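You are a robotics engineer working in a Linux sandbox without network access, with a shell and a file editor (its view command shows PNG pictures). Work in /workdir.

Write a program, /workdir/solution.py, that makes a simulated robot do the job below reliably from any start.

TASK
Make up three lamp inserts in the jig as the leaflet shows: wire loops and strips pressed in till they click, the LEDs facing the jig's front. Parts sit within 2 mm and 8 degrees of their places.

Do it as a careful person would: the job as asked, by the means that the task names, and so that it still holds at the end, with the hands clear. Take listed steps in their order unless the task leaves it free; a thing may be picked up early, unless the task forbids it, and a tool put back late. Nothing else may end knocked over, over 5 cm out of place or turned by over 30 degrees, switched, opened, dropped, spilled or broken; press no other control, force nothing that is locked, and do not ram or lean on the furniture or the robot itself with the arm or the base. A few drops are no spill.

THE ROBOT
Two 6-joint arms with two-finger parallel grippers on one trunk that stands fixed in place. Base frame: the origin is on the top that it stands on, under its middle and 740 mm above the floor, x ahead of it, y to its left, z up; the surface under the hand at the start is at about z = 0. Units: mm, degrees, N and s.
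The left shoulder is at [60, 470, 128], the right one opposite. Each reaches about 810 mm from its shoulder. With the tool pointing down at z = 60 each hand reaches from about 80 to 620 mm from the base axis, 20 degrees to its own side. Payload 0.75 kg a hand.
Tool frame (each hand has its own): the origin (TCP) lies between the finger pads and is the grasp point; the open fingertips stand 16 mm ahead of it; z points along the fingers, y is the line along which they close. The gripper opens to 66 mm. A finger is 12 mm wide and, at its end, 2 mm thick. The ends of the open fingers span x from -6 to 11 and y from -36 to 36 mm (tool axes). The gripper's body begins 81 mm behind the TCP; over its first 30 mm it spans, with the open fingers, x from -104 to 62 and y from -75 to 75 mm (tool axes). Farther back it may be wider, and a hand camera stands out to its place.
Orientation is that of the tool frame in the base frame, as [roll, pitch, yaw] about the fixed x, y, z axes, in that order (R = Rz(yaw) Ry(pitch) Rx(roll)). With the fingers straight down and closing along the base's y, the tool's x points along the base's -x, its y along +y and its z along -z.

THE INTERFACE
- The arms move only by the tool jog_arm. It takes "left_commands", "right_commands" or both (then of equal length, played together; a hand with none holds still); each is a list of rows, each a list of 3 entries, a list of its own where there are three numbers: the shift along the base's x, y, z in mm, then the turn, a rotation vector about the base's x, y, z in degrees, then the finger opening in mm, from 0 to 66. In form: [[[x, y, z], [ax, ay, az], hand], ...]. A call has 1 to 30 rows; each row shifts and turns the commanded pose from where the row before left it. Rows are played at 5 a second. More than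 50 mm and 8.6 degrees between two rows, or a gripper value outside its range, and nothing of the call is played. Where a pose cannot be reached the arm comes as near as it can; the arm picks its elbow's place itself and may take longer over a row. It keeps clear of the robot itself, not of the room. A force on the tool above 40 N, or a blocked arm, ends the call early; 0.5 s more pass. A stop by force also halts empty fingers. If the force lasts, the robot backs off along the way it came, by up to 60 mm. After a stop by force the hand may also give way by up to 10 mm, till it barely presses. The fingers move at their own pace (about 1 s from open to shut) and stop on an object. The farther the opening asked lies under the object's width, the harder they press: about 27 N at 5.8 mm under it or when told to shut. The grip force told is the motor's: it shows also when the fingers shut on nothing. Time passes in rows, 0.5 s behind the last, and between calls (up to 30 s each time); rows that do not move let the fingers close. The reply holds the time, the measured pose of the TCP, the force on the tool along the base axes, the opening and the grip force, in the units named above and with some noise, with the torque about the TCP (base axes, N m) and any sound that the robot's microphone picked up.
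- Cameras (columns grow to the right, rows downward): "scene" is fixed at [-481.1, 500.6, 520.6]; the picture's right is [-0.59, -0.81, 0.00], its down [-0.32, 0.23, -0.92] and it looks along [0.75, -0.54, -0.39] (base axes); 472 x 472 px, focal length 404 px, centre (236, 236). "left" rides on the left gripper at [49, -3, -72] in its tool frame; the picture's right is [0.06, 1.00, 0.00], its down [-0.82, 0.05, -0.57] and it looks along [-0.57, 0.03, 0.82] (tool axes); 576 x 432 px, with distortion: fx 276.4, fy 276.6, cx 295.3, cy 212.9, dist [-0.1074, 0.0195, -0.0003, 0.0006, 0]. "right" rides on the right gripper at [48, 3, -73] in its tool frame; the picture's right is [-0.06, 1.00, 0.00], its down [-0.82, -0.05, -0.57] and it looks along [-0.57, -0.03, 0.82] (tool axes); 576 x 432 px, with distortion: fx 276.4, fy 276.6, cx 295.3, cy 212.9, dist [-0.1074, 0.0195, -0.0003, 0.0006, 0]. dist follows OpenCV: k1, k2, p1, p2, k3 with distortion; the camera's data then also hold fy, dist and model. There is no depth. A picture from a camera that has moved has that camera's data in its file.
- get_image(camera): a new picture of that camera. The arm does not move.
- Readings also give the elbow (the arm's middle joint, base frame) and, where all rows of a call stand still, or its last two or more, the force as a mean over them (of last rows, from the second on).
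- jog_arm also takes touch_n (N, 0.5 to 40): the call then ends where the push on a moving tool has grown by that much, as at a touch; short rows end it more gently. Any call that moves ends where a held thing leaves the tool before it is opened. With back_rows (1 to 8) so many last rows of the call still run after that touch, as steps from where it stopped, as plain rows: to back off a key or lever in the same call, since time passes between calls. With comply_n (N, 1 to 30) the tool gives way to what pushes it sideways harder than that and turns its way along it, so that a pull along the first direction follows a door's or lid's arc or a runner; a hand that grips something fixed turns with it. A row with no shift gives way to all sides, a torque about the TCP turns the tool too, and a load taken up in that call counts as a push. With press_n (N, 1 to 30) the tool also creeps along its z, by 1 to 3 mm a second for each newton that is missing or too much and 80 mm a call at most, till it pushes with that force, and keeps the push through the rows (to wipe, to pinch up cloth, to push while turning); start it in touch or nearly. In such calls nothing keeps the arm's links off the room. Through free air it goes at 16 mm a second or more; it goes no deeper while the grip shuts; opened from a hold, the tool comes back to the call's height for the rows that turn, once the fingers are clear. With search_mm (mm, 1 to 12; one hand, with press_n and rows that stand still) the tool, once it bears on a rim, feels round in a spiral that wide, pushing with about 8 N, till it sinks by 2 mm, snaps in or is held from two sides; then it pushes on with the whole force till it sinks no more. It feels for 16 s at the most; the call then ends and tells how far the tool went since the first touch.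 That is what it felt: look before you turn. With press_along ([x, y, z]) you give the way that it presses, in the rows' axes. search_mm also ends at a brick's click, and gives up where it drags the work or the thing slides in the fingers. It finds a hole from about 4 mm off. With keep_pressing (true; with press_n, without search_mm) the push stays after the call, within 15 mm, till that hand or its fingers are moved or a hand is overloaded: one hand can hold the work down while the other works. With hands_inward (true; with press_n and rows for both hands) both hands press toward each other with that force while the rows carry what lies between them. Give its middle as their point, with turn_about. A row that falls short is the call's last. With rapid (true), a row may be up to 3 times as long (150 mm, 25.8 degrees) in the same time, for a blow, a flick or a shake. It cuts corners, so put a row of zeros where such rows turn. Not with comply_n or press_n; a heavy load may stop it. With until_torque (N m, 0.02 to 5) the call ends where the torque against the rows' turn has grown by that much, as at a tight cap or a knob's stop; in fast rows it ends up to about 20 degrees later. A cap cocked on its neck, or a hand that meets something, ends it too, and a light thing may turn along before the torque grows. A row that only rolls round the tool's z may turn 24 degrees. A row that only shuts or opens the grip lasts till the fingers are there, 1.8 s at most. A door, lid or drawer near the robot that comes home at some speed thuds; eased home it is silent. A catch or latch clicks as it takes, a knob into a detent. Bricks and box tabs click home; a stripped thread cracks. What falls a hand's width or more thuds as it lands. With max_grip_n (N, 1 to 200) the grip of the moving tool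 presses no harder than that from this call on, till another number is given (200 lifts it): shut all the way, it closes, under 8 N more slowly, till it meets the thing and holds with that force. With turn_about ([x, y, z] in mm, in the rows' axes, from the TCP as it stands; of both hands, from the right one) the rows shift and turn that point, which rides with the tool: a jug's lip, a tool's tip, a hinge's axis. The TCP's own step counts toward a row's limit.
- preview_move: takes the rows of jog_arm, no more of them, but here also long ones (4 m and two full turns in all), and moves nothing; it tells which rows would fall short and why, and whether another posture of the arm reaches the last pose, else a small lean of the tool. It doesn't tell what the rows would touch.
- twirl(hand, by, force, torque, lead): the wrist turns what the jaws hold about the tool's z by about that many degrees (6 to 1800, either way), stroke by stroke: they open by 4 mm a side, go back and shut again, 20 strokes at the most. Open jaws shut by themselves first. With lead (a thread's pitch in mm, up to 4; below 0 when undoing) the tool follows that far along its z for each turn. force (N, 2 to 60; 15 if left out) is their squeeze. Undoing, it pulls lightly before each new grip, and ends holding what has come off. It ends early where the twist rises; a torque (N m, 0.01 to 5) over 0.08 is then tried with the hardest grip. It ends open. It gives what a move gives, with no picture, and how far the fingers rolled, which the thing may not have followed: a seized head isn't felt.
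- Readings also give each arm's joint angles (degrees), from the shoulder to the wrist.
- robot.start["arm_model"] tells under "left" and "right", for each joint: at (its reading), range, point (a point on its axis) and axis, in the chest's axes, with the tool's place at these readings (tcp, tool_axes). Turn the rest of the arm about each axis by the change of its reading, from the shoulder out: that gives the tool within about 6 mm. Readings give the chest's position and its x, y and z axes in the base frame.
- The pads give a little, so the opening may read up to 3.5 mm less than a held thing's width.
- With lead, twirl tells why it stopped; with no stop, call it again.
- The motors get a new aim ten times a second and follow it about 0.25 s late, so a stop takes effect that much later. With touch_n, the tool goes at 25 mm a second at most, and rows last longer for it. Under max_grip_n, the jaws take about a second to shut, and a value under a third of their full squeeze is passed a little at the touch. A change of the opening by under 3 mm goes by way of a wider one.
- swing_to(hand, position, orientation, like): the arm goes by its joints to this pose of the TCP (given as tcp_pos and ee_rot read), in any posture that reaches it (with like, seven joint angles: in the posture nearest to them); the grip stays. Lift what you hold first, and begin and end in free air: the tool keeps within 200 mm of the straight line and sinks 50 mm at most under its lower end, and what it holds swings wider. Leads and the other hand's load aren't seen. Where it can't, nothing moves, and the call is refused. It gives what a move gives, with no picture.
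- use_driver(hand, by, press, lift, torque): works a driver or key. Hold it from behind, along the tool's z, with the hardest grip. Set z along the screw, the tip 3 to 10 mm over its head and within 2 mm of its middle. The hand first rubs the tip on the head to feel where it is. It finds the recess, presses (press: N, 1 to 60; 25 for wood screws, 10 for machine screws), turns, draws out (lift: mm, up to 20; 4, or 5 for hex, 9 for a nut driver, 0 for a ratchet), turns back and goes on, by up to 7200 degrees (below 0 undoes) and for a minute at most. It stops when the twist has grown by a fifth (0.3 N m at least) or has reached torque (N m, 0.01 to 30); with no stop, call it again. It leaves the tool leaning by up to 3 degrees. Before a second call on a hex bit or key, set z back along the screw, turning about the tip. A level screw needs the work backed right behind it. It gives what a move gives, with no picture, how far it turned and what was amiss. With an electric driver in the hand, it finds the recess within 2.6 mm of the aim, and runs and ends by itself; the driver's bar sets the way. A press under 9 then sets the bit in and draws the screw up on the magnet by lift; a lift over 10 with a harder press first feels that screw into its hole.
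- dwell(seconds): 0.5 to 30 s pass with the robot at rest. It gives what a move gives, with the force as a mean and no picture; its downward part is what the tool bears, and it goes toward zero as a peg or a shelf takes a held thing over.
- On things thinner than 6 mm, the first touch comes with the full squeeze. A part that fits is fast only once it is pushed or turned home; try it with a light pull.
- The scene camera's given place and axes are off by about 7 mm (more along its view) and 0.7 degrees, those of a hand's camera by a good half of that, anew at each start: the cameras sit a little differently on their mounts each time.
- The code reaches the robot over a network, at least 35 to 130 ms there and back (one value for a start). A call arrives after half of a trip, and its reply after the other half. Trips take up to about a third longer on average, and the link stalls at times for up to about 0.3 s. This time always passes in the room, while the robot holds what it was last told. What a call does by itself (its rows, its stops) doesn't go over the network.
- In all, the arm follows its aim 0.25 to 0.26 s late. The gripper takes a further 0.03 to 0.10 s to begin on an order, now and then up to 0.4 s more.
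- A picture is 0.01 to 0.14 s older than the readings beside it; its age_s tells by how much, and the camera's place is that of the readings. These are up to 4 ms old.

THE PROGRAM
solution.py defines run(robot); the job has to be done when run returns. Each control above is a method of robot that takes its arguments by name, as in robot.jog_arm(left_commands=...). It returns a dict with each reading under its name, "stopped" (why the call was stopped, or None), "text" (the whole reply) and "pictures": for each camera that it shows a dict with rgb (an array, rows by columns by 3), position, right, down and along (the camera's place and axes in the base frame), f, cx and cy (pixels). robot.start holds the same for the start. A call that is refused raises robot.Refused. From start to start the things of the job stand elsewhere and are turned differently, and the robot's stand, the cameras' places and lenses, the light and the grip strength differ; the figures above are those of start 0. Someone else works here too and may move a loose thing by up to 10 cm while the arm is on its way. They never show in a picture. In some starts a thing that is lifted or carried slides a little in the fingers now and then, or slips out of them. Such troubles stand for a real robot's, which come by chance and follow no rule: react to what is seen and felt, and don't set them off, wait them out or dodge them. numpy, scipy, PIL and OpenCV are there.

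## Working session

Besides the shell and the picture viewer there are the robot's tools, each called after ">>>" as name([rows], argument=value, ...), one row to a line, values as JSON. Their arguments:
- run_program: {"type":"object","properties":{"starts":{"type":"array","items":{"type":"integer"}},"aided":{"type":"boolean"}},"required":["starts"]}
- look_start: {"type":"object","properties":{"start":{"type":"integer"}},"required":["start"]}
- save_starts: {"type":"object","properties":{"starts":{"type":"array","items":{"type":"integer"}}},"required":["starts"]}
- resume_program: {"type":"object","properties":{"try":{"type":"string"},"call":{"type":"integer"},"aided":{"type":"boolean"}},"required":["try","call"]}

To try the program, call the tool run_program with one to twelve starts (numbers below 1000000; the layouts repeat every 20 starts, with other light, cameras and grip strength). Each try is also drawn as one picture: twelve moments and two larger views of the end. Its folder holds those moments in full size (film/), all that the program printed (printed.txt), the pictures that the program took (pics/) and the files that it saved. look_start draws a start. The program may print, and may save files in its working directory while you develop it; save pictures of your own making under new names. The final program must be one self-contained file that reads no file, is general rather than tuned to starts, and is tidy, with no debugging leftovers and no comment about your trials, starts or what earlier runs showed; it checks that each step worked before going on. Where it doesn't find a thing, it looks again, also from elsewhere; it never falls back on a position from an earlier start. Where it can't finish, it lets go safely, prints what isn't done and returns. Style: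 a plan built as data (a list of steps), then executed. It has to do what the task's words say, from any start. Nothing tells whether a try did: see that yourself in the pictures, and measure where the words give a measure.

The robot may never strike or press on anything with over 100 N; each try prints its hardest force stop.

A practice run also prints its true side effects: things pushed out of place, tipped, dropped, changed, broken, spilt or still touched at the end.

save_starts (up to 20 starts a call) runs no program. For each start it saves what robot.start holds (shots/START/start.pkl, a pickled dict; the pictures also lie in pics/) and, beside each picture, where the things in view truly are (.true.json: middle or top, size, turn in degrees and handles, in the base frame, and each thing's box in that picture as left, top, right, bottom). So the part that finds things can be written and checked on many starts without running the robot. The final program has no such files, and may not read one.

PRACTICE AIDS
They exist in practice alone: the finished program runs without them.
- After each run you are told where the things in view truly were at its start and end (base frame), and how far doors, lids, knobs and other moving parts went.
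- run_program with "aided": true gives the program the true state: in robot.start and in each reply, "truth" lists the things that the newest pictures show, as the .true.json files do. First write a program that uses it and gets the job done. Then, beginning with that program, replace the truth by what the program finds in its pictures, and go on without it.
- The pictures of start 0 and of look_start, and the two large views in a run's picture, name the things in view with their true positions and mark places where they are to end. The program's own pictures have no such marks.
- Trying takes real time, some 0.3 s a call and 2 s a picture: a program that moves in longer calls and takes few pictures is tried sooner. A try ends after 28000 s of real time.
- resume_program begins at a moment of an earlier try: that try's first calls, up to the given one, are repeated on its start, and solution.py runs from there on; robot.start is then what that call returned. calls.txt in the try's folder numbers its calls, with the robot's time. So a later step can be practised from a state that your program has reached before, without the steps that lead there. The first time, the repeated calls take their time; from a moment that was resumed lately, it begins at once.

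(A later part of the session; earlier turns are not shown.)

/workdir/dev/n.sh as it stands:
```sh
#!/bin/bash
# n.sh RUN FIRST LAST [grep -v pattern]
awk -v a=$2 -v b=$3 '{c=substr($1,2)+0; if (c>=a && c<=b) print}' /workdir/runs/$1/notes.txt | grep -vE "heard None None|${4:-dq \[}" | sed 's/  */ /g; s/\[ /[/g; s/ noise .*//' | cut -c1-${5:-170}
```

```bash
cd /workdir; dev/n.sh 027_start24 0 36 'dq \[|step \[|settled' 150 | sed 's/prior.*//' | head -40; echo; grep -n "== " runs/027_start28/notes.txt | cut -c1-40 | tr '\n' ';'; grep -E "seated|heard [^N]|TROUBLE" runs/027_start28/notes.txt | tail -14 | cut -c1-120
```

```text
[0] == 0 find the jig, the racks and the leaflet wall 0
[16] jig [(0.54, 0.86, array([264., 156.])), (0.42, 0.67, array([268., 160.])), (0.39, 0.3, array([264., 64.])), (0.36, 0.7, array([276., 164.]))]
[16] loop rack [(0.88, 0.73, array([268., -124.])), (0.84, 0.63, array([264., -124.])), (0.83, 0.44, array([264., -128.])), (0.65, 0.5, array([260., -
[16] strip rack [(0.97, 0.54, array([360., 436.])), (0.84, 0.35, array([364., 440.])), (0.67, 0.07, array([260., 200.])), (0.65, 0.41, array([360., 48
[16] leaflet 3.46
[16] cap 0.92 0.74 [350.09 216.39 1.54] 147.09
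[16] cap 0.90 0.80 [140.69 123.54 -0.23] 125.44
[16] cap 0.89 0.69 [245.03 545.18 0.53] 97.72
[16] == 1 cap in the right ring wall 44
[16] chosen cap 0.27 left [140.83 123.64 -0. ] 6.36 0.24
[18] see cap True 0.71 inn [0.09 -0.57 -0.17 -0.14 0.16 -0.44] 
[20] see cap True 0.64 inn [0.18 0. 0.06 -0.06 0.2 -0.04] 
[25] shut 5.00 32.80 [-0.75 0.1 -1.02 -0.61 -0.71 0.32]
[28] see cap True 0.56 inn [0.02 -0.83 0.05 1.55 0.41 0.14] 
[28] see jig False 0.00 inn [0. 0. 0. 0. 0. 0.] 
[28] see jig False 0.00 inn [0. 0. 0. 0. 0. 0.] 
[28] see ring True 0.67 inn [0.28 0.17 -0.21 0.16 -0.22 0. ] 
[28] doubt [True False True] [0.41 0.35 0.9 0.79 0.57 0.69] pinch [1.03 -0.02 0.1 -0.16 -1.35 -0.07]
[31] see cap True 0.60 inn [0.01 -0.19 0.29 -0.29 0.21 0.24] 
[31] see ring True 0.66 inn [-0.35 -0.01 -0.56 0.13 -0.01 1.34] 
[31] doubt [True True] [0.22 0.31 0.75 0.71 0.52 0.56] pinch [1.12 -0.03 -0.04 -0.22 -1.13 -0.15]
[34] press 0 [-0.04 0.91 -7.1 -0.04 0.23 0. ] False [-4.5, 7.2, 6.0]
[35] press 0 [-0.31 1.19 -7.02 -0.05 0.31 0.25] False [-3.2, 7.8, 6.9]
[36] press 3 [-0.41 1.1 -7.02 -0.06 0.31 0.34] False [-0.8, 0.6, 6.9]

3:[0] == 0 find the jig, the racks and t;22:[16] == 1 cap in the right ring wall ;80:[42] == 2 cap in the left ring wall 9;125:[63] == 3 cap in the middle ring wal;191:[92] == 4 back loop in the left ring;331:[146] == 5 front loop in the left ri;421:[183] == 6 back loop in the middle r;480:[208] == 7 front loop in the middle ;530:[230] == 8 back loop in the right ri;791:[321] == 9 front loop in the right r;853:[348] == 10 strip in the right ring ;914:[375] == 11 strip in the middle ring;984:[407] == 12 strip in the left ring w;[202] heard snap None
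[208] seated True [True] [ 0.03 -0.09  0.17  0.19  0.06 -0.36]
[225] heard snap None
[230] seated True [True] [-0.07 -0.02  0.04  0.02 -0.25  1.04]
[315] heard snap None
[321] seated True [True, False] [ 0.09 -0.16  0.16  0.3   0.04 -0.85]
[343] heard snap None
[348] seated True [True] [-0.32 -0.04  0.05  0.03 -0.42  0.57]
[369] heard snap None
[375] seated True [True, True] [-0.06  0.1   0.7   0.27  0.36 -0.18]
[401] heard snap None
[407] seated True [True, True] [-0.27  0.07  0.15  0.32 -0.07  0.12]
[433] heard snap None
[440] seated True [True, True] [-0.27  0.15  0.66  0.12 -0.07  0.16]
```

```bash
cd /workdir && ls . src dev runs 2>/dev/null | head -120 && wc -l src/* && cat src/a_math.py src/d_kinematics.py src/e_room.py
```

```text
.:
__pycache__
dev
pics
runs
shots
solution.py
src
start0
survey.py
view

dev:
base.py
blk.py
build.sh
capposes.pkl
e1.py
e10.py
e11.py
e12.py
e2.py
e3.py
e4.py
e5.py
e6.py
e7.py
e8.py
e9.py
ed.py
exp.sh
fixposes.pkl
harness.py
kin.py
layouts.py
lib.py
models.py
mount4.pkl
n.sh
obs.pkl
pics.py
pops.py
raw.py
raw_head.py
rec.py
seen.py
show.py
src_021
synth.py
tools.py

runs:
002_start1
003_start0
004_start4
005_start4
006_start4
007_start1
008_start0
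008_start11
008_start12
008_start14
008_start19
008_start2
008_start9
009_start0
010_start0
010_start5
011_start0
012_start0
013_start0
014_start0
015_start0
016_start0
017_start14
018_start0
018_start5
019_start0
019_start1
019_start19
019_start7
020_start0
021_start1
021_start14
021_start2
021_start3
021_start4
021_start5
021_start6
021_start7
022_start3
023_start4
024_start5
025_start7
026_start7
027_start20
027_start23
027_start24
027_start25
027_start27
027_start28
027_start29
027_start30
027_start31
027_start32
027_start33
027_start35

src:
a_math.py
b_shapes_core.py
b_shapes_parts.py
c_vision.py
d_kinematics.py
e_room.py
f_belief.py
g_arm.py
h_things.py
i_bench.py
j_grasps.py
   65 src/a_math.py
   69 src/b_shapes_core.py
  107 src/b_shapes_parts.py
  238 src/c_vision.py
   57 src/d_kinematics.py
  153 src/e_room.py
   72 src/f_belief.py
  252 src/g_arm.py
  149 src/h_things.py
  312 src/i_bench.py
  105 src/j_grasps.py
  389 src/k_work.py
 1968 total
import contextlib
import itertools
import re
from functools import cached_property

import cv2
import numpy as np
from scipy.optimize import least_squares
from scipy.spatial.transform import Rotation

# ---------------------------------------------------------------- poses (4 x 4 matrices; mm and degrees)

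X, Y, Z = np.eye(3)


def turn(vector):
    return Rotation.from_rotvec(np.array(vector, float), degrees=True).as_matrix()


def turn_of(matrix):
    return Rotation.from_matrix(matrix[:3, :3]).as_rotvec(degrees=True)


def pose(place=(0, 0, 0), rotation=None):
    result = np.eye(4)
    result[:3, 3] = place
    if rotation is not None:
        result[:3, :3] = rotation
    return result


def flat(x, y, z=0.0, yaw=0.0):
    return pose((x, y, z), turn(Z * yaw))


def nudge(twist):
    return pose(twist[:3], turn(twist[3:]))


def twist_of(matrix):
    return np.r_[matrix[:3, 3], turn_of(matrix)]


def inv(matrix):
    return pose(-matrix[:3, :3].T @ matrix[:3, 3], matrix[:3, :3].T)


def apply(matrix, points):
    return np.asarray(points, float) @ matrix[:3, :3].T + matrix[:3, 3]


def yaw_of(matrix):
    return np.degrees(np.arctan2(matrix[1, 0], matrix[0, 0]))


def norm(vector):
    return float(np.linalg.norm(vector))


def wrap(angle, period=360.0):
    return (angle + period / 2) % period - period / 2


def spread(*sigmas):
    return np.diag(np.square(np.array(sigmas, float)))


# ---------------------------------------------------------------- the arms' geometry

SHOULDER = {"left": np.array([60.0, 470.0, 128.0]), "right": np.array([60.0, -470.0, 128.0])}
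ELBOW, FOREARM, HAND = np.array([59.55, 0.0, 300.0]), 300.0, 199.74
LOWEST, HIGHEST = np.array([-150, -95, 24, -165, 12, -168.0]), np.array([150, 66, 168, 165, 122, 168.0])


def about(axis, degrees):
    """Turns about one axis (0, 1 or 2) by an array of angles."""
    angle, first, second = np.radians(degrees), (axis + 1) % 3, (axis + 2) % 3
    result = np.zeros(np.shape(angle) + (4, 4))
    result[..., axis, axis] = result[..., 3, 3] = 1
    result[..., first, first] = result[..., second, second] = np.cos(angle)
    result[..., second, first], result[..., first, second] = np.sin(angle), -np.sin(angle)
    return result


def links(side, joints):
    """The frames of the six links, the last one at the TCP, for one posture or an array of them."""
    frame, frames = pose(SHOULDER[side]), []
    for n, (step, axis) in enumerate(zip((0 * Z, 0 * Z, ELBOW, FOREARM * Z, 0 * Z, HAND * Z), (2, 1, 1, 2, 1, 2))):
        frame = frame @ pose(step) @ about(axis, np.asarray(joints)[..., n])
        frames.append(frame)
    return frames


def forward(side, joints):
    return links(side, joints)[-1]


def inverse(side, tool):
    """The joint angles, elbow up and wrist bent down, for one tool pose or an array of them."""
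    wrist = tool[..., :3, 3] - HAND * tool[..., :3, 2] - SHOULDER[side]
    upper, crook = norm(ELBOW), np.arctan2(ELBOW[0], ELBOW[2])
    bend = np.arccos(np.clip((np.square(wrist).sum(-1) - upper ** 2 - FOREARM ** 2) / (2 * upper * FOREARM), -1, 1))
    lift = np.arctan2(np.hypot(wrist[..., 0], wrist[..., 1]), wrist[..., 2])
    lift = lift - np.arctan2(FOREARM * np.sin(bend), upper + FOREARM * np.cos(bend))
    arm = np.degrees([np.arctan2(wrist[..., 1], wrist[..., 0]), lift - crook, bend + crook])
    rest = np.swapaxes(about(2, arm[0]) @ about(1, arm[1] + arm[2]), -1, -2)[..., :3, :3] @ tool[..., :3, :3]
    hand = np.degrees([np.arctan2(rest[..., 1, 2], rest[..., 0, 2]), np.arccos(np.clip(rest[..., 2, 2], -1, 1)),
                       np.arctan2(rest[..., 2, 1], -rest[..., 2, 0])])
    return np.moveaxis(np.concatenate([arm, hand]), 0, -1)


def jacobian(side, joints, point=(0, 0, 0)):
    """The shift (mm) and turn (degrees) of a point of the tool, along the base's axes, for one degree of each joint."""
    frames = links(side, joints)
    axes = np.array([frame[:3, axis] for frame, axis in zip(frames, (2, 1, 1, 2, 1, 2))])
    levers = apply(frames[-1], point) - np.array([frame[:3, 3] for frame in frames])
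    return np.hstack([np.radians(np.cross(axes, levers)), axes]).T


def in_range(joints):
    """How far, in degrees, the joints are from the ends of the range that plans may use."""
    return np.minimum(joints - LOWEST, HIGHEST - joints).min(-1)


# ---------------------------------------------------------------- room to move

def box(x0, x1, y0, y1, z0, z1):
    """A box is the pose of its middle, with its half sizes in the last row."""
    result = pose(((x0 + x1) / 2, (y0 + y1) / 2, (z0 + z1) / 2))
    result[3, :3] = (x1 - x0) / 2, (y1 - y0) / 2, (z1 - z0) / 2
    return result


def placed(at, boxes):
    """Boxes as they stand when their frame is at that pose, or at each of an array of poses."""
    boxes = np.reshape(boxes, (-1, 4, 4))
    frames = boxes.copy()
    frames[:, 3, :3] = 0
    result = at[..., None, :, :] @ frames
    result[..., 3, :3] = boxes[:, 3, :3]
    return result


def gaps(first, second):
    """The widest gap along any separating axis between each box of one array and its partner in the other."""
    back = np.swapaxes(first[:, :3, :3], 1, 2)
    r, t = back @ second[:, :3, :3], back @ (second[:, :3, 3:] - first[:, :3, 3:])
    size, a, b = np.abs(r), first[:, 3, :3, None], second[:, 3:, :3]
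    faces = np.maximum((np.abs(t) - a - (size * b).sum(2, keepdims=True)).max((1, 2)),
                       (np.abs((r * t).sum(1)) - b[:, 0] - (size * a).sum(1)).max(1))
    i, j = [1, 2, 0], [2, 0, 1]
    edges = (np.abs(t[:, j] * r[:, i] - t[:, i] * r[:, j]) - a[:, i] * size[:, j] - a[:, j] * size[:, i]
             - b[..., i] * size[..., j] - b[..., j] * size[..., i])
    sines = np.sqrt(np.maximum(1 - r * r, 1e-4))
    return np.maximum(faces, np.where(sines > 0.05, edges / sines, -np.inf).max((1, 2)))


def nearest(first, second, limit):
    """The least gap, up to a limit, between two sets of boxes, for each of several scenes."""
    def span(boxes):
        return (np.abs(boxes[..., :3, :3]) * boxes[..., 3:, :3]).sum(-1)

    apart = np.abs(first[:, :, None, :3, 3] - second[:, None, :, :3, 3]) - span(first)[:, :, None] - span(second)[:, None]
    scene, one, other = np.nonzero(apart.max(-1) < limit)
    result = np.full(len(first), float(limit))
    np.minimum.at(result, scene, gaps(first[scene, one], second[scene % len(second), other]))
    return result


def hand_boxes(opening):
    half = opening / 2
    return [box(-24, 24, -40, 40, -130, -100), box(-28, 28, -75, 75, -102, -78), box(-106, -24, -26, 26, -142, -78),
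            box(24, 64, -14, 14, -100, -60), box(-22, 30, -half - 24, half + 24, -78, -45),
            box(-17, 20, -half - 18, half + 18, -45, -22), box(-12, 15, -half - 12, half + 12, -22, -4),
            box(-6, 10, -half - 6, half + 6, -4, 8)]


ARM_BOXES = {1: [box(-22, 22, -24, 24, 110, 270), box(-22, 88, -50, 50, 262, 326)],
             2: [box(-24, 24, -50, 50, -25, 60), box(-16, 16, -24, 24, 60, 150), box(-19, 19, -42, 42, 150, 200)],
             3: [box(-22, 22, -38, 38, -100, 20)],
             4: [box(-36, 24, -32, 32, 0, 70)]}
ROBOT_BOXES = np.concatenate(
    [[box(-48, 48, -48, 48, 0, 70)], placed(pose((0, 0, 95), turn(Y * -18.5)), box(-30, 30, -30, 30, -40, 900))]
    + [placed(flat(x, y, 0, yaw), [box(-102, 102, -43, 43, 0, 14), box(-68, 68, -30, 30, 0, 90), box(-48, 48, -25, 25, 0, 175)])
       for x, y, _ in SHOULDER.values() for yaw in (0, 45, 90, 135)]
    + [placed(flat(x, y), box(-300, -90, -80, 80, 0, 75)) for x, y, _ in SHOULDER.values()])
SWEEP = np.array([9.0, 9.0, 8.0, 5.0, 6.0, 4.0])


def between(path, step=12.0):
    """Postures along a path of joint angles, so close that no point of the arm goes much over a step between two."""
    path = np.asarray(path, float)
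    gone = np.r_[0, np.cumsum(np.linalg.norm(np.diff(path, axis=0) * SWEEP, axis=1) + 1e-9)]
    marks = np.union1d(gone, np.arange(0, gone[-1], step))
    return np.stack([np.interp(marks, gone, angles) for angles in path.T], 1)


class Room:
    """The obstacles to one arm, whose hand and load take up the given boxes."""
    AMPLE = 30.0

    def __init__(self, side, obstacles, hand):
        self.side, self.obstacles, self.hand = side, np.asarray(obstacles)[None], hand

    def clearance(self, postures):
        """The least gap in each posture; below zero where the arm collides or a joint leaves its range."""
        postures = np.reshape(postures, (-1, 6))
        frames = links(self.side, postures)
        arm = np.concatenate([placed(frames[n], boxes) for n, boxes in ARM_BOXES.items()], 1)
        hand = placed(frames[5], self.hand)
        room = nearest(np.concatenate([arm, hand], 1), self.obstacles, self.AMPLE)
        own = nearest(hand[:, 1:], arm[:, :-1], 15.0) * self.AMPLE / 15.0
        return np.where(in_range(postures) < 0, -1.0, np.minimum(room, own))

    def route(self, start, goal):
        """A path of postures with as much clearance as can be found, or None."""
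        ends, chance = np.array([start, goal]), np.random.default_rng(0)
        at_ends = self.clearance(ends)
        for wanted, gain, tries in ((24, 0.12, 150), (14, 0.04, 400), (7, 0.0, 1500)):
            def free(postures):
                away = np.linalg.norm((postures[:, None] - ends) * SWEEP, axis=2)
                needed = at_ends - 2 + np.maximum(gain * away, np.minimum(0.15 * away, 6 - at_ends))
                return self.clearance(postures) >= np.minimum(needed.min(1), wanted)

            path = grow(start, goal, free, chance, tries)
            if path is not None:
                return shorten(path, free, chance)
        return None


def grow(start, goal, free, chance, tries):
    """Grows a random tree from each end until they meet."""
    def extend(tree, target, reach):
        postures, parents = tree
        nearest_one = int(np.argmin(np.linalg.norm((np.array(postures) - target) * SWEEP, axis=1)))
        line = between([postures[nearest_one], target])[1:]
        good = int(np.cumprod(free(line[:reach])).sum())
        if good:
            postures.append(line[good - 1])
            parents.append(nearest_one)
        return good == len(line), good > 0

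    def back(tree):
        node, path = len(tree[0]) - 1, []
        while node >= 0:
            path.append(tree[0][node])
            node = tree[1][node]
        return path

    if free(between([start, goal])).all():
        return [start, goal]
    trees = [([start], [-1]), ([goal], [-1])]
    for attempt in range(tries):
        mine, other = trees[attempt % 2], trees[1 - attempt % 2]
        middle = mine[0][chance.integers(len(mine[0]))] if attempt % 4 < 2 else start + (goal - start) * chance.random()
        target = np.clip(middle + chance.normal(size=6) * (20, 25, 25, 25, 25, 35), LOWEST, HIGHEST)
        if extend(mine, target, 20)[1] and extend(other, mine[0][-1], None)[0]:
            return back(trees[0])[::-1] + back(trees[1])[1:]
    return None


def shorten(path, free, chance):
    """Cuts corners of a path, in all joints or in some."""
    for attempt in range(60):
        path = between(path, 60.0)
        first, last = np.sort(chance.choice(len(path), 2, replace=False))
        part = path[first:last + 1]
        line = np.linspace(part[0], part[-1], len(part))
        cut = line[[0, -1]] if attempt % 2 else np.where(chance.random(6) < 0.5, line, part)
        if free(between(cut)).all():
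            path = np.concatenate([path[:first], cut, path[last + 1:]])
        bends = np.linalg.norm(np.diff(np.diff(path, axis=0) / (1e-9 + np.linalg.norm(
            np.diff(path, axis=0), axis=1, keepdims=True)), axis=0), axis=1)
        path = path[np.r_[True, bends > 1e-3, True]]
    return path
```

```bash
cd /workdir && cat src/f_belief.py src/g_arm.py
```

```text
# ---------------------------------------------------------------- what is known of the arms and the things

class Belief:
    """A Kalman filter over corrections to the joint readings, the cameras' mounts and the poses of things."""

    def __init__(self):
        self.mean, self.doubt = np.zeros(0), np.zeros((0, 0))

    def add(self, sigmas):
        count = len(sigmas)
        self.mean, self.doubt = np.pad(self.mean, (0, count)), np.pad(self.doubt, (0, count))
        index = np.arange(len(self.mean) - count, len(self.mean))
        self.loosen(index, sigmas)
        return index

    def loosen(self, index, sigmas):
        self.doubt[index, index] += np.square(sigmas)

    def relation(self, first, second):
        """The pose of the second frame in the first, and how it changes with each correction."""
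        at, slopes = inv(first.at) @ second.at, np.zeros((6, len(self.mean)))
        for n in np.setxor1d(first.depends, second.depends):
            self.mean[n] += 0.01
            slopes[:, n] = twist_of(inv(at) @ inv(first.at) @ second.at) / 0.01
            self.mean[n] -= 0.01
        return at, slopes

    def expect(self, first, second):
        """The pose of the second frame in the first, and its covariance."""
        at, slopes = self.relation(first, second)
        return at, slopes @ self.doubt @ slopes.T

    def learn(self, first, second, measured, noise, gate=45.0):
        """Takes in a measured pose of the second frame in the first, unless it is too much of a surprise."""
        before = self.mean.copy()
        for _ in range(3):
            at, slopes = self.relation(first, second)
            surprise = twist_of(inv(at) @ measured) + slopes @ (self.mean - before)
            weight = np.linalg.inv(slopes @ self.doubt @ slopes.T + noise)
            gain = self.doubt @ slopes.T @ weight
            self.mean = before + gain @ surprise
        if surprise @ weight @ surprise > gate:
            self.mean = before
            return False
        self.doubt = self.doubt - gain @ slopes @ self.doubt
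        self.doubt = (self.doubt + self.doubt.T) / 2
        return True


class Frame:
    """An uncertain pose in the frame of a parent, or in the base frame."""

    def __init__(self, belief, local, sigmas, parent=None):
        self.belief = belief
        self.put(local, sigmas, parent)

    def put(self, local, sigmas, parent=None):
        self.nominal, self.index, self.parent = local, self.belief.add(sigmas), parent

    @property
    def local(self):
        return self.nominal @ nudge(self.belief.mean[self.index])

    @property
    def at(self):
        return self.local if self.parent is None else self.parent.at @ self.local

    @property
    def depends(self):
        return self.index if self.parent is None else np.r_[self.parent.depends, self.index]


# ---------------------------------------------------------------- moving an arm

SIGNS = {"left": np.array([-1, 1, 1, -1, 1, -1]), "right": np.ones(6)}
SCATTER = np.array([0.1, 0.1, 0.16, 0.1, 0.1, 0.0])
SAG = np.array([0, 0.12, 0.16, 0.19, 0, 0])
STIFFNESS = np.array([0.75, 4.6, 3.96, 0.175, 0.65, 0.18])
MOST_BIAS = np.array([0.5, 0.6, 1.3, 0.7, 0.6, 0.6])
WIDE, TIP = 66.0, np.array([3.65, 0.0, 16.0])
# tolerances for the place (mm) and the turn (degrees) of a point of the tool, along the base's axes
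FINE, FAIR, ROUGH = np.array([(0.4, 0.4, 1.0, 1.5, 1.5, 1.0), (0.8, 0.8, 0.9, 1.5, 1.5, 1.2), (1.5, 1.5, 2.0, 2.0, 2.0, 2.0)])
JOINT_SETS = np.array(list(itertools.product((0, 1), repeat=6)))[1:]


class Trouble(Exception):
    """A step didn't go as it should."""


def tool_in(reply, side):
    return pose(reply[side + "_tcp_pos"], Rotation.from_euler("xyz", reply[side + "_ee_rot"], degrees=True).as_matrix())


def joints_in(reply, side):
    """The joint angles that agree best with the told angles and the told pose, which are both rounded."""
    told = np.delete(reply[side + "_joint angles"], 2) * SIGNS[side]
    tool, rough, weights = tool_in(reply, side), forward(side, told), np.repeat([20.0, 15.0], 3)
    effect = jacobian(side, told) * weights[:, None]
    off = np.r_[tool[:3, 3] - rough[:3, 3], turn_of(tool[:3, :3] @ rough[:3, :3].T)] * weights
    return told + np.linalg.solve(effect.T @ effect + 900 * np.eye(6), effect.T @ off)


class Posture:
    """An arm at one moment. `read` holds the joint angles that the motors tell, `joints` those taken for true."""

    def __init__(self, belief, side, depends, read):
        self.belief, self.side, self.depends = belief, side, depends
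        self.note(read)

    def note(self, read):
        self.read, self.levers = read, jacobian(self.side, read)[2]

    def offsets(self, levers):
        constant, sag = self.belief.mean[self.depends].reshape(2, 6)
        return constant + sag * levers

    def as_read(self, joints):
        return joints - self.offsets(jacobian(self.side, joints)[2])

    @property
    def joints(self):
        return self.read + self.offsets(self.levers)

    @property
    def at(self):
        return forward(self.side, self.joints)


class Arm(Posture):
    """One arm. Each joint comes to rest `droop` degrees short of its aim, give or take the `play` of its friction.

    To the list `sounds` it adds 1 for each part that is heard to click in, and -1 for each that pops out.
    """

    def __init__(self, robot, belief, sounds, side):
        super().__init__(belief, side, belief.add([1.2] * 6 + [0, 0.03, 0.04, 0.08, 0.08, 0]), joints_in(robot.start, side))
        self.robot, self.opening, self.bias, self.grasp, self.sounds = robot, WIDE, np.zeros(6), None, sounds
        self.take(robot.start)
        self.aim = self.last_look = self.read
        mount = inv(tool_in(robot.start, side)) @ View(robot.start["pictures"][side]).read
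        self.camera = Frame(belief, mount, (3, 3, 3, 0.4, 0.4, 0.4), self)
        self.pinch = Frame(belief, pose(TIP), np.zeros(6), self)

    @property
    def play(self):
        return np.array([0.28, 0.1 + 0.06 * abs(self.levers[1]), 0.44, 0.15, 0.11, 0.2])

    @property
    def droop(self):
        return self.bias + SAG * self.levers

    def note_droop(self, sense, gain):
        """Learns from the last move, in which each joint went up (1), down (-1) or stayed (0)."""
        lead = self.aim - self.read - self.droop
        lead = lead - np.where(sense == 0, np.clip(lead, -self.play, self.play), sense * self.play)
        self.bias = np.clip(self.bias + gain * lead, -MOST_BIAS, MOST_BIAS)

    def take(self, reply):
        self.reply = reply
        self.note(joints_in(reply, self.side))
        self.width, self.squeeze = reply[self.side + "_gripper_width"], reply[self.side + "_finger_force"]
        self.sounds += [-1 if sound == "pop" else 1 for sound in re.findall("snap|click|pop", str(reply.get("heard")))]
        DEBUG(1 if reply.get("heard") or reply["stopped"] else 9, "heard", reply.get("heard"), reply["stopped"])
        if reply["stopped"]:
            self.aim = self.read
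            raise Trouble(f"the {self.side} arm was stopped: {reply['stopped']}")

    def call(self, control, **arguments):
        try:
            return getattr(self.robot, control)(**arguments)
        except self.robot.Refused as refusal:
            raise Trouble(f"{control} was refused: {refusal}") from None

    def swing(self, aim):
        """Gives the joints these aims, whatever they were before."""
        tool = forward(self.side, aim)
        angles = Rotation.from_matrix(tool[:3, :3]).as_euler("xyz", degrees=True)
        reply = self.call("swing_to", hand=self.side, position=tool[:3, 3].tolist(), orientation=angles.tolist(),
                          like=np.insert(aim * SIGNS[self.side], 2, 0).tolist())
        self.aim = aim
        self.take(reply)

    def send(self, aims):
        """Plays one row for each of these joint aims."""
        for first in range(0, len(aims), 30):
            part = np.array([self.aim, *aims[first:first + 30]])
            tools = forward(self.side, part)
            rows = [[(b[:3, 3] - a[:3, 3]).tolist(), turn_of(b[:3, :3] @ a[:3, :3].T).tolist(), float(self.opening)]
                    for a, b in zip(tools, tools[1:])]
            reply = self.call("jog_arm", **{self.side + "_commands": rows})
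            self.aim = part[-1]
            self.take(reply)

    def follow(self, path, pace=1.0):
        """Goes along a path of true joint angles that begins where the arm is, starting and ending gently."""
        path = between(path, 3.0)
        goal = self.as_read(path[-1]) + self.bias + SAG * jacobian(self.side, path[-1])[2]
        shift = np.linspace(self.read + self.droop - path[0], goal - path[-1], len(path))
        play, aims = self.play, [self.aim]
        slack = np.clip(self.aim - self.read - self.droop, -play, play)
        for step, target in zip(np.diff(path, axis=0), (path + shift)[1:]):
            slack = np.clip(slack + 6 * step, -play, play)
            aims.append(target + slack)
        tools = forward(self.side, np.array(aims))
        shifts = np.linalg.norm(np.diff(tools[:, :3, 3], axis=0), axis=1)
        turns = np.linalg.norm(np.diff(tools[:, :3, :3], axis=0), axis=(1, 2)) * np.degrees(1) / np.sqrt(2)
        gone = np.r_[0, np.cumsum(np.maximum(shifts / 44, turns / 8) / pace + 1e-9)]
        speeds = np.ones(2) * 0.35
        while speeds.sum() < gone[-1]:
            count = np.arange(1, len(speeds) + 2)
            speeds = np.minimum(1, 0.35 * np.minimum(count, count[::-1]))
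        marks = np.cumsum(speeds) * gone[-1] / speeds.sum()
        aims = np.stack([np.interp(marks, gone, angles) for angles in np.transpose(aims)], 1)
        self.arrive(aims, slack)
        self.note_droop(np.sign(slack) * (np.abs(path[-1] - path[max(len(path) - 10, 0)]) > 3 * play), 0.5)

    def arrive(self, aims, slack):
        """The robot ignores a very small change of its aim, so the last row is made to roll the tool a little."""
        aims, sense = np.array(aims), 1 if slack[5] >= 0 else -1
        aims[-1, 5] += sense * self.play[5] - slack[5]
        aims[-2, 5] = aims[-1, 5] - sense * max(1.3, sense * (aims[-1, 5] - aims[-2, 5]))
        self.send(aims)

    def glide(self, tool, pace=0.4):
        """Goes straight to a pose of the tool."""
        here = self.at
        shift, spin = tool[:3, 3] - here[:3, 3], turn_of(tool[:3, :3] @ here[:3, :3].T)
        tools = [pose(here[:3, 3] + shift * share, turn(spin * share) @ here[:3, :3]) for share in np.linspace(0, 1, 9)]
        path = inverse(self.side, np.array(tools))
        if in_range(path).min() < -4 or np.abs(np.diff(path, axis=0)).max() > 25:
            raise Trouble(f"the {self.side} arm can't go straight on")
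        self.follow(path, pace)

    def error(self, tool, point):
        here = self.at
        return np.r_[apply(tool, point) - apply(here, point), turn_of(tool[:3, :3] @ here[:3, :3].T)]

    def advance(self, steps, free=True):
        """Turns the joints by small angles. Those that are to stay are aimed at the middle of their play."""
        before, slack = self.read, np.sign(steps) * self.play
        aim = self.read + self.droop + steps + slack
        self.arrive([(self.aim + aim) / 2, aim], slack)
        if free:
            self.note_droop(np.sign(self.read - before) * (np.abs(self.read - before) > 0.08), 0.3)
        DEBUG(2, "      dq", steps, "got", self.read - before, "bias", self.bias)

    def steps_for(self, move, point, tolerance):
        """Joint turns for a small move of a point of the tool. Each joint that turns adds scatter, so few do."""
        effect = jacobian(self.side, self.joints, point) / tolerance[:, None]
        wanted, effects = move / tolerance, effect * JOINT_SETS[:, None]
        steps = np.linalg.solve(effects.transpose(0, 2, 1) @ effects + 0.05 * np.eye(6), (wanted @ effects)[..., None])[..., 0]
        scatter = SCATTER * JOINT_SETS * np.linalg.norm(effect, axis=0)
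        return steps[np.argmin(np.square(steps @ effect.T - wanted).sum(1) + 0.6 * np.square(scatter).sum(1))]

    def shoulder_turn(self, joints, point, height):
        """The turn of the shoulder alone that raises a point of the tool by that much."""
        return np.eye(6)[1] * height / jacobian(self.side, joints, point)[2, 1]

    def settle(self, tool, point, tolerance, tries=8):
        """Brings a point of the tool to where it is in that pose, unless something is in the way."""
        if norm(self.error(tool, point)[:3]) > 12:
            self.glide(tool, 0.3)
        bias, gaps = self.bias, []
        while np.abs((off := self.error(tool, point)) / tolerance).max() > 1 and len(gaps) < tries:
            DEBUG(2, "    step", off)
            gaps.append(norm(off[:3]))
            if len(gaps) > 2 and min(gaps[-3:]) > max(3.5, 0.75 * gaps[-3]):
                self.bias = bias
                raise Trouble(f"something is in the {self.side} hand's way")
            self.advance(self.steps_for(off, point, tolerance))
        DEBUG(2, "   settled", off, len(gaps))

    def push(self, steps, force, point):
        """Turns the joints by small angles and has a point of the tool push with about that force beyond."""
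        bearing = np.degrees(force @ jacobian(self.side, self.joints, point)[:3]) / 1000 / STIFFNESS
        slack = np.sign(steps) * self.play
        aim = self.read + self.droop + steps + slack + bearing
        self.arrive([(self.aim + aim) / 2, aim], slack)

    def set_opening(self, opening):
        self.opening = opening
        self.send([self.aim])

    def photo(self):
        return Photo(self, self.call("get_image", camera=self.side)["pictures"][self.side])


class Photo(View):
    """A view from the camera of an arm at rest. Its pose follows what is learnt about the arm later on."""

    def __init__(self, arm, shot):
        super().__init__(shot)
        self.arm, self.width, self.inside = arm, arm.width, self.usable
        self.posture, self.depends = Posture(arm.belief, arm.side, arm.depends, arm.read), arm.camera.depends
        self.hide()

    @property
    def at(self):
        return self.posture.at @ self.arm.camera.local

    def hide(self, bodies=()):
        """Leaves out the pixels that the hand's own fingers cover, and those of these (shape, pose) pairs."""
        self.usable, camera = self.inside, inv(self.at)
        for shape, at, margin in [(finger_shape(self.width), self.posture.at, 3), *((*body, 5) for body in bodies)]:
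            hidden = rasterise(apply(camera @ at, shape.quads), self.f, self.centre, *self.size)[0] >= 0
            self.usable = self.usable & (cv2.dilate(hidden.astype(np.uint8), np.ones((margin, margin), np.uint8)) == 0)

    @cached_property
    def features(self):
        """Maps of how much bluer than the table a pixel is, and whether it is pale or of the table's colour."""
        logs = np.log(np.maximum(cv2.GaussianBlur(self.image, (0, 0), 1.0), 0.02))
        sample = logs[::4, ::4][self.usable[::4, ::4]]
        tint = sample[:, 2] - sample[:, 0]
        red, green, blue = np.moveaxis(logs - np.median(sample[tint <= np.percentile(tint, 25)], 0), -1, 0)
        tint = blue - red

        def ramp(values, none, full):
            return np.clip((values - none) / (full - none), 0, 1)

        maps = {"blue": ramp(tint, 0, 0.6), "wood": ramp(tint, 0.18, 0.1) * ramp(red, -0.6, -0.45),
                "pale": ramp(tint, 0.08, 0.24) * ramp(green - (red + blue) / 2, -0.13, -0.07) * ramp(blue, 0.05, 0.3)}
        return {name: np.where(self.usable, values, np.nan).astype(np.float32) for name, values in maps.items()}
```

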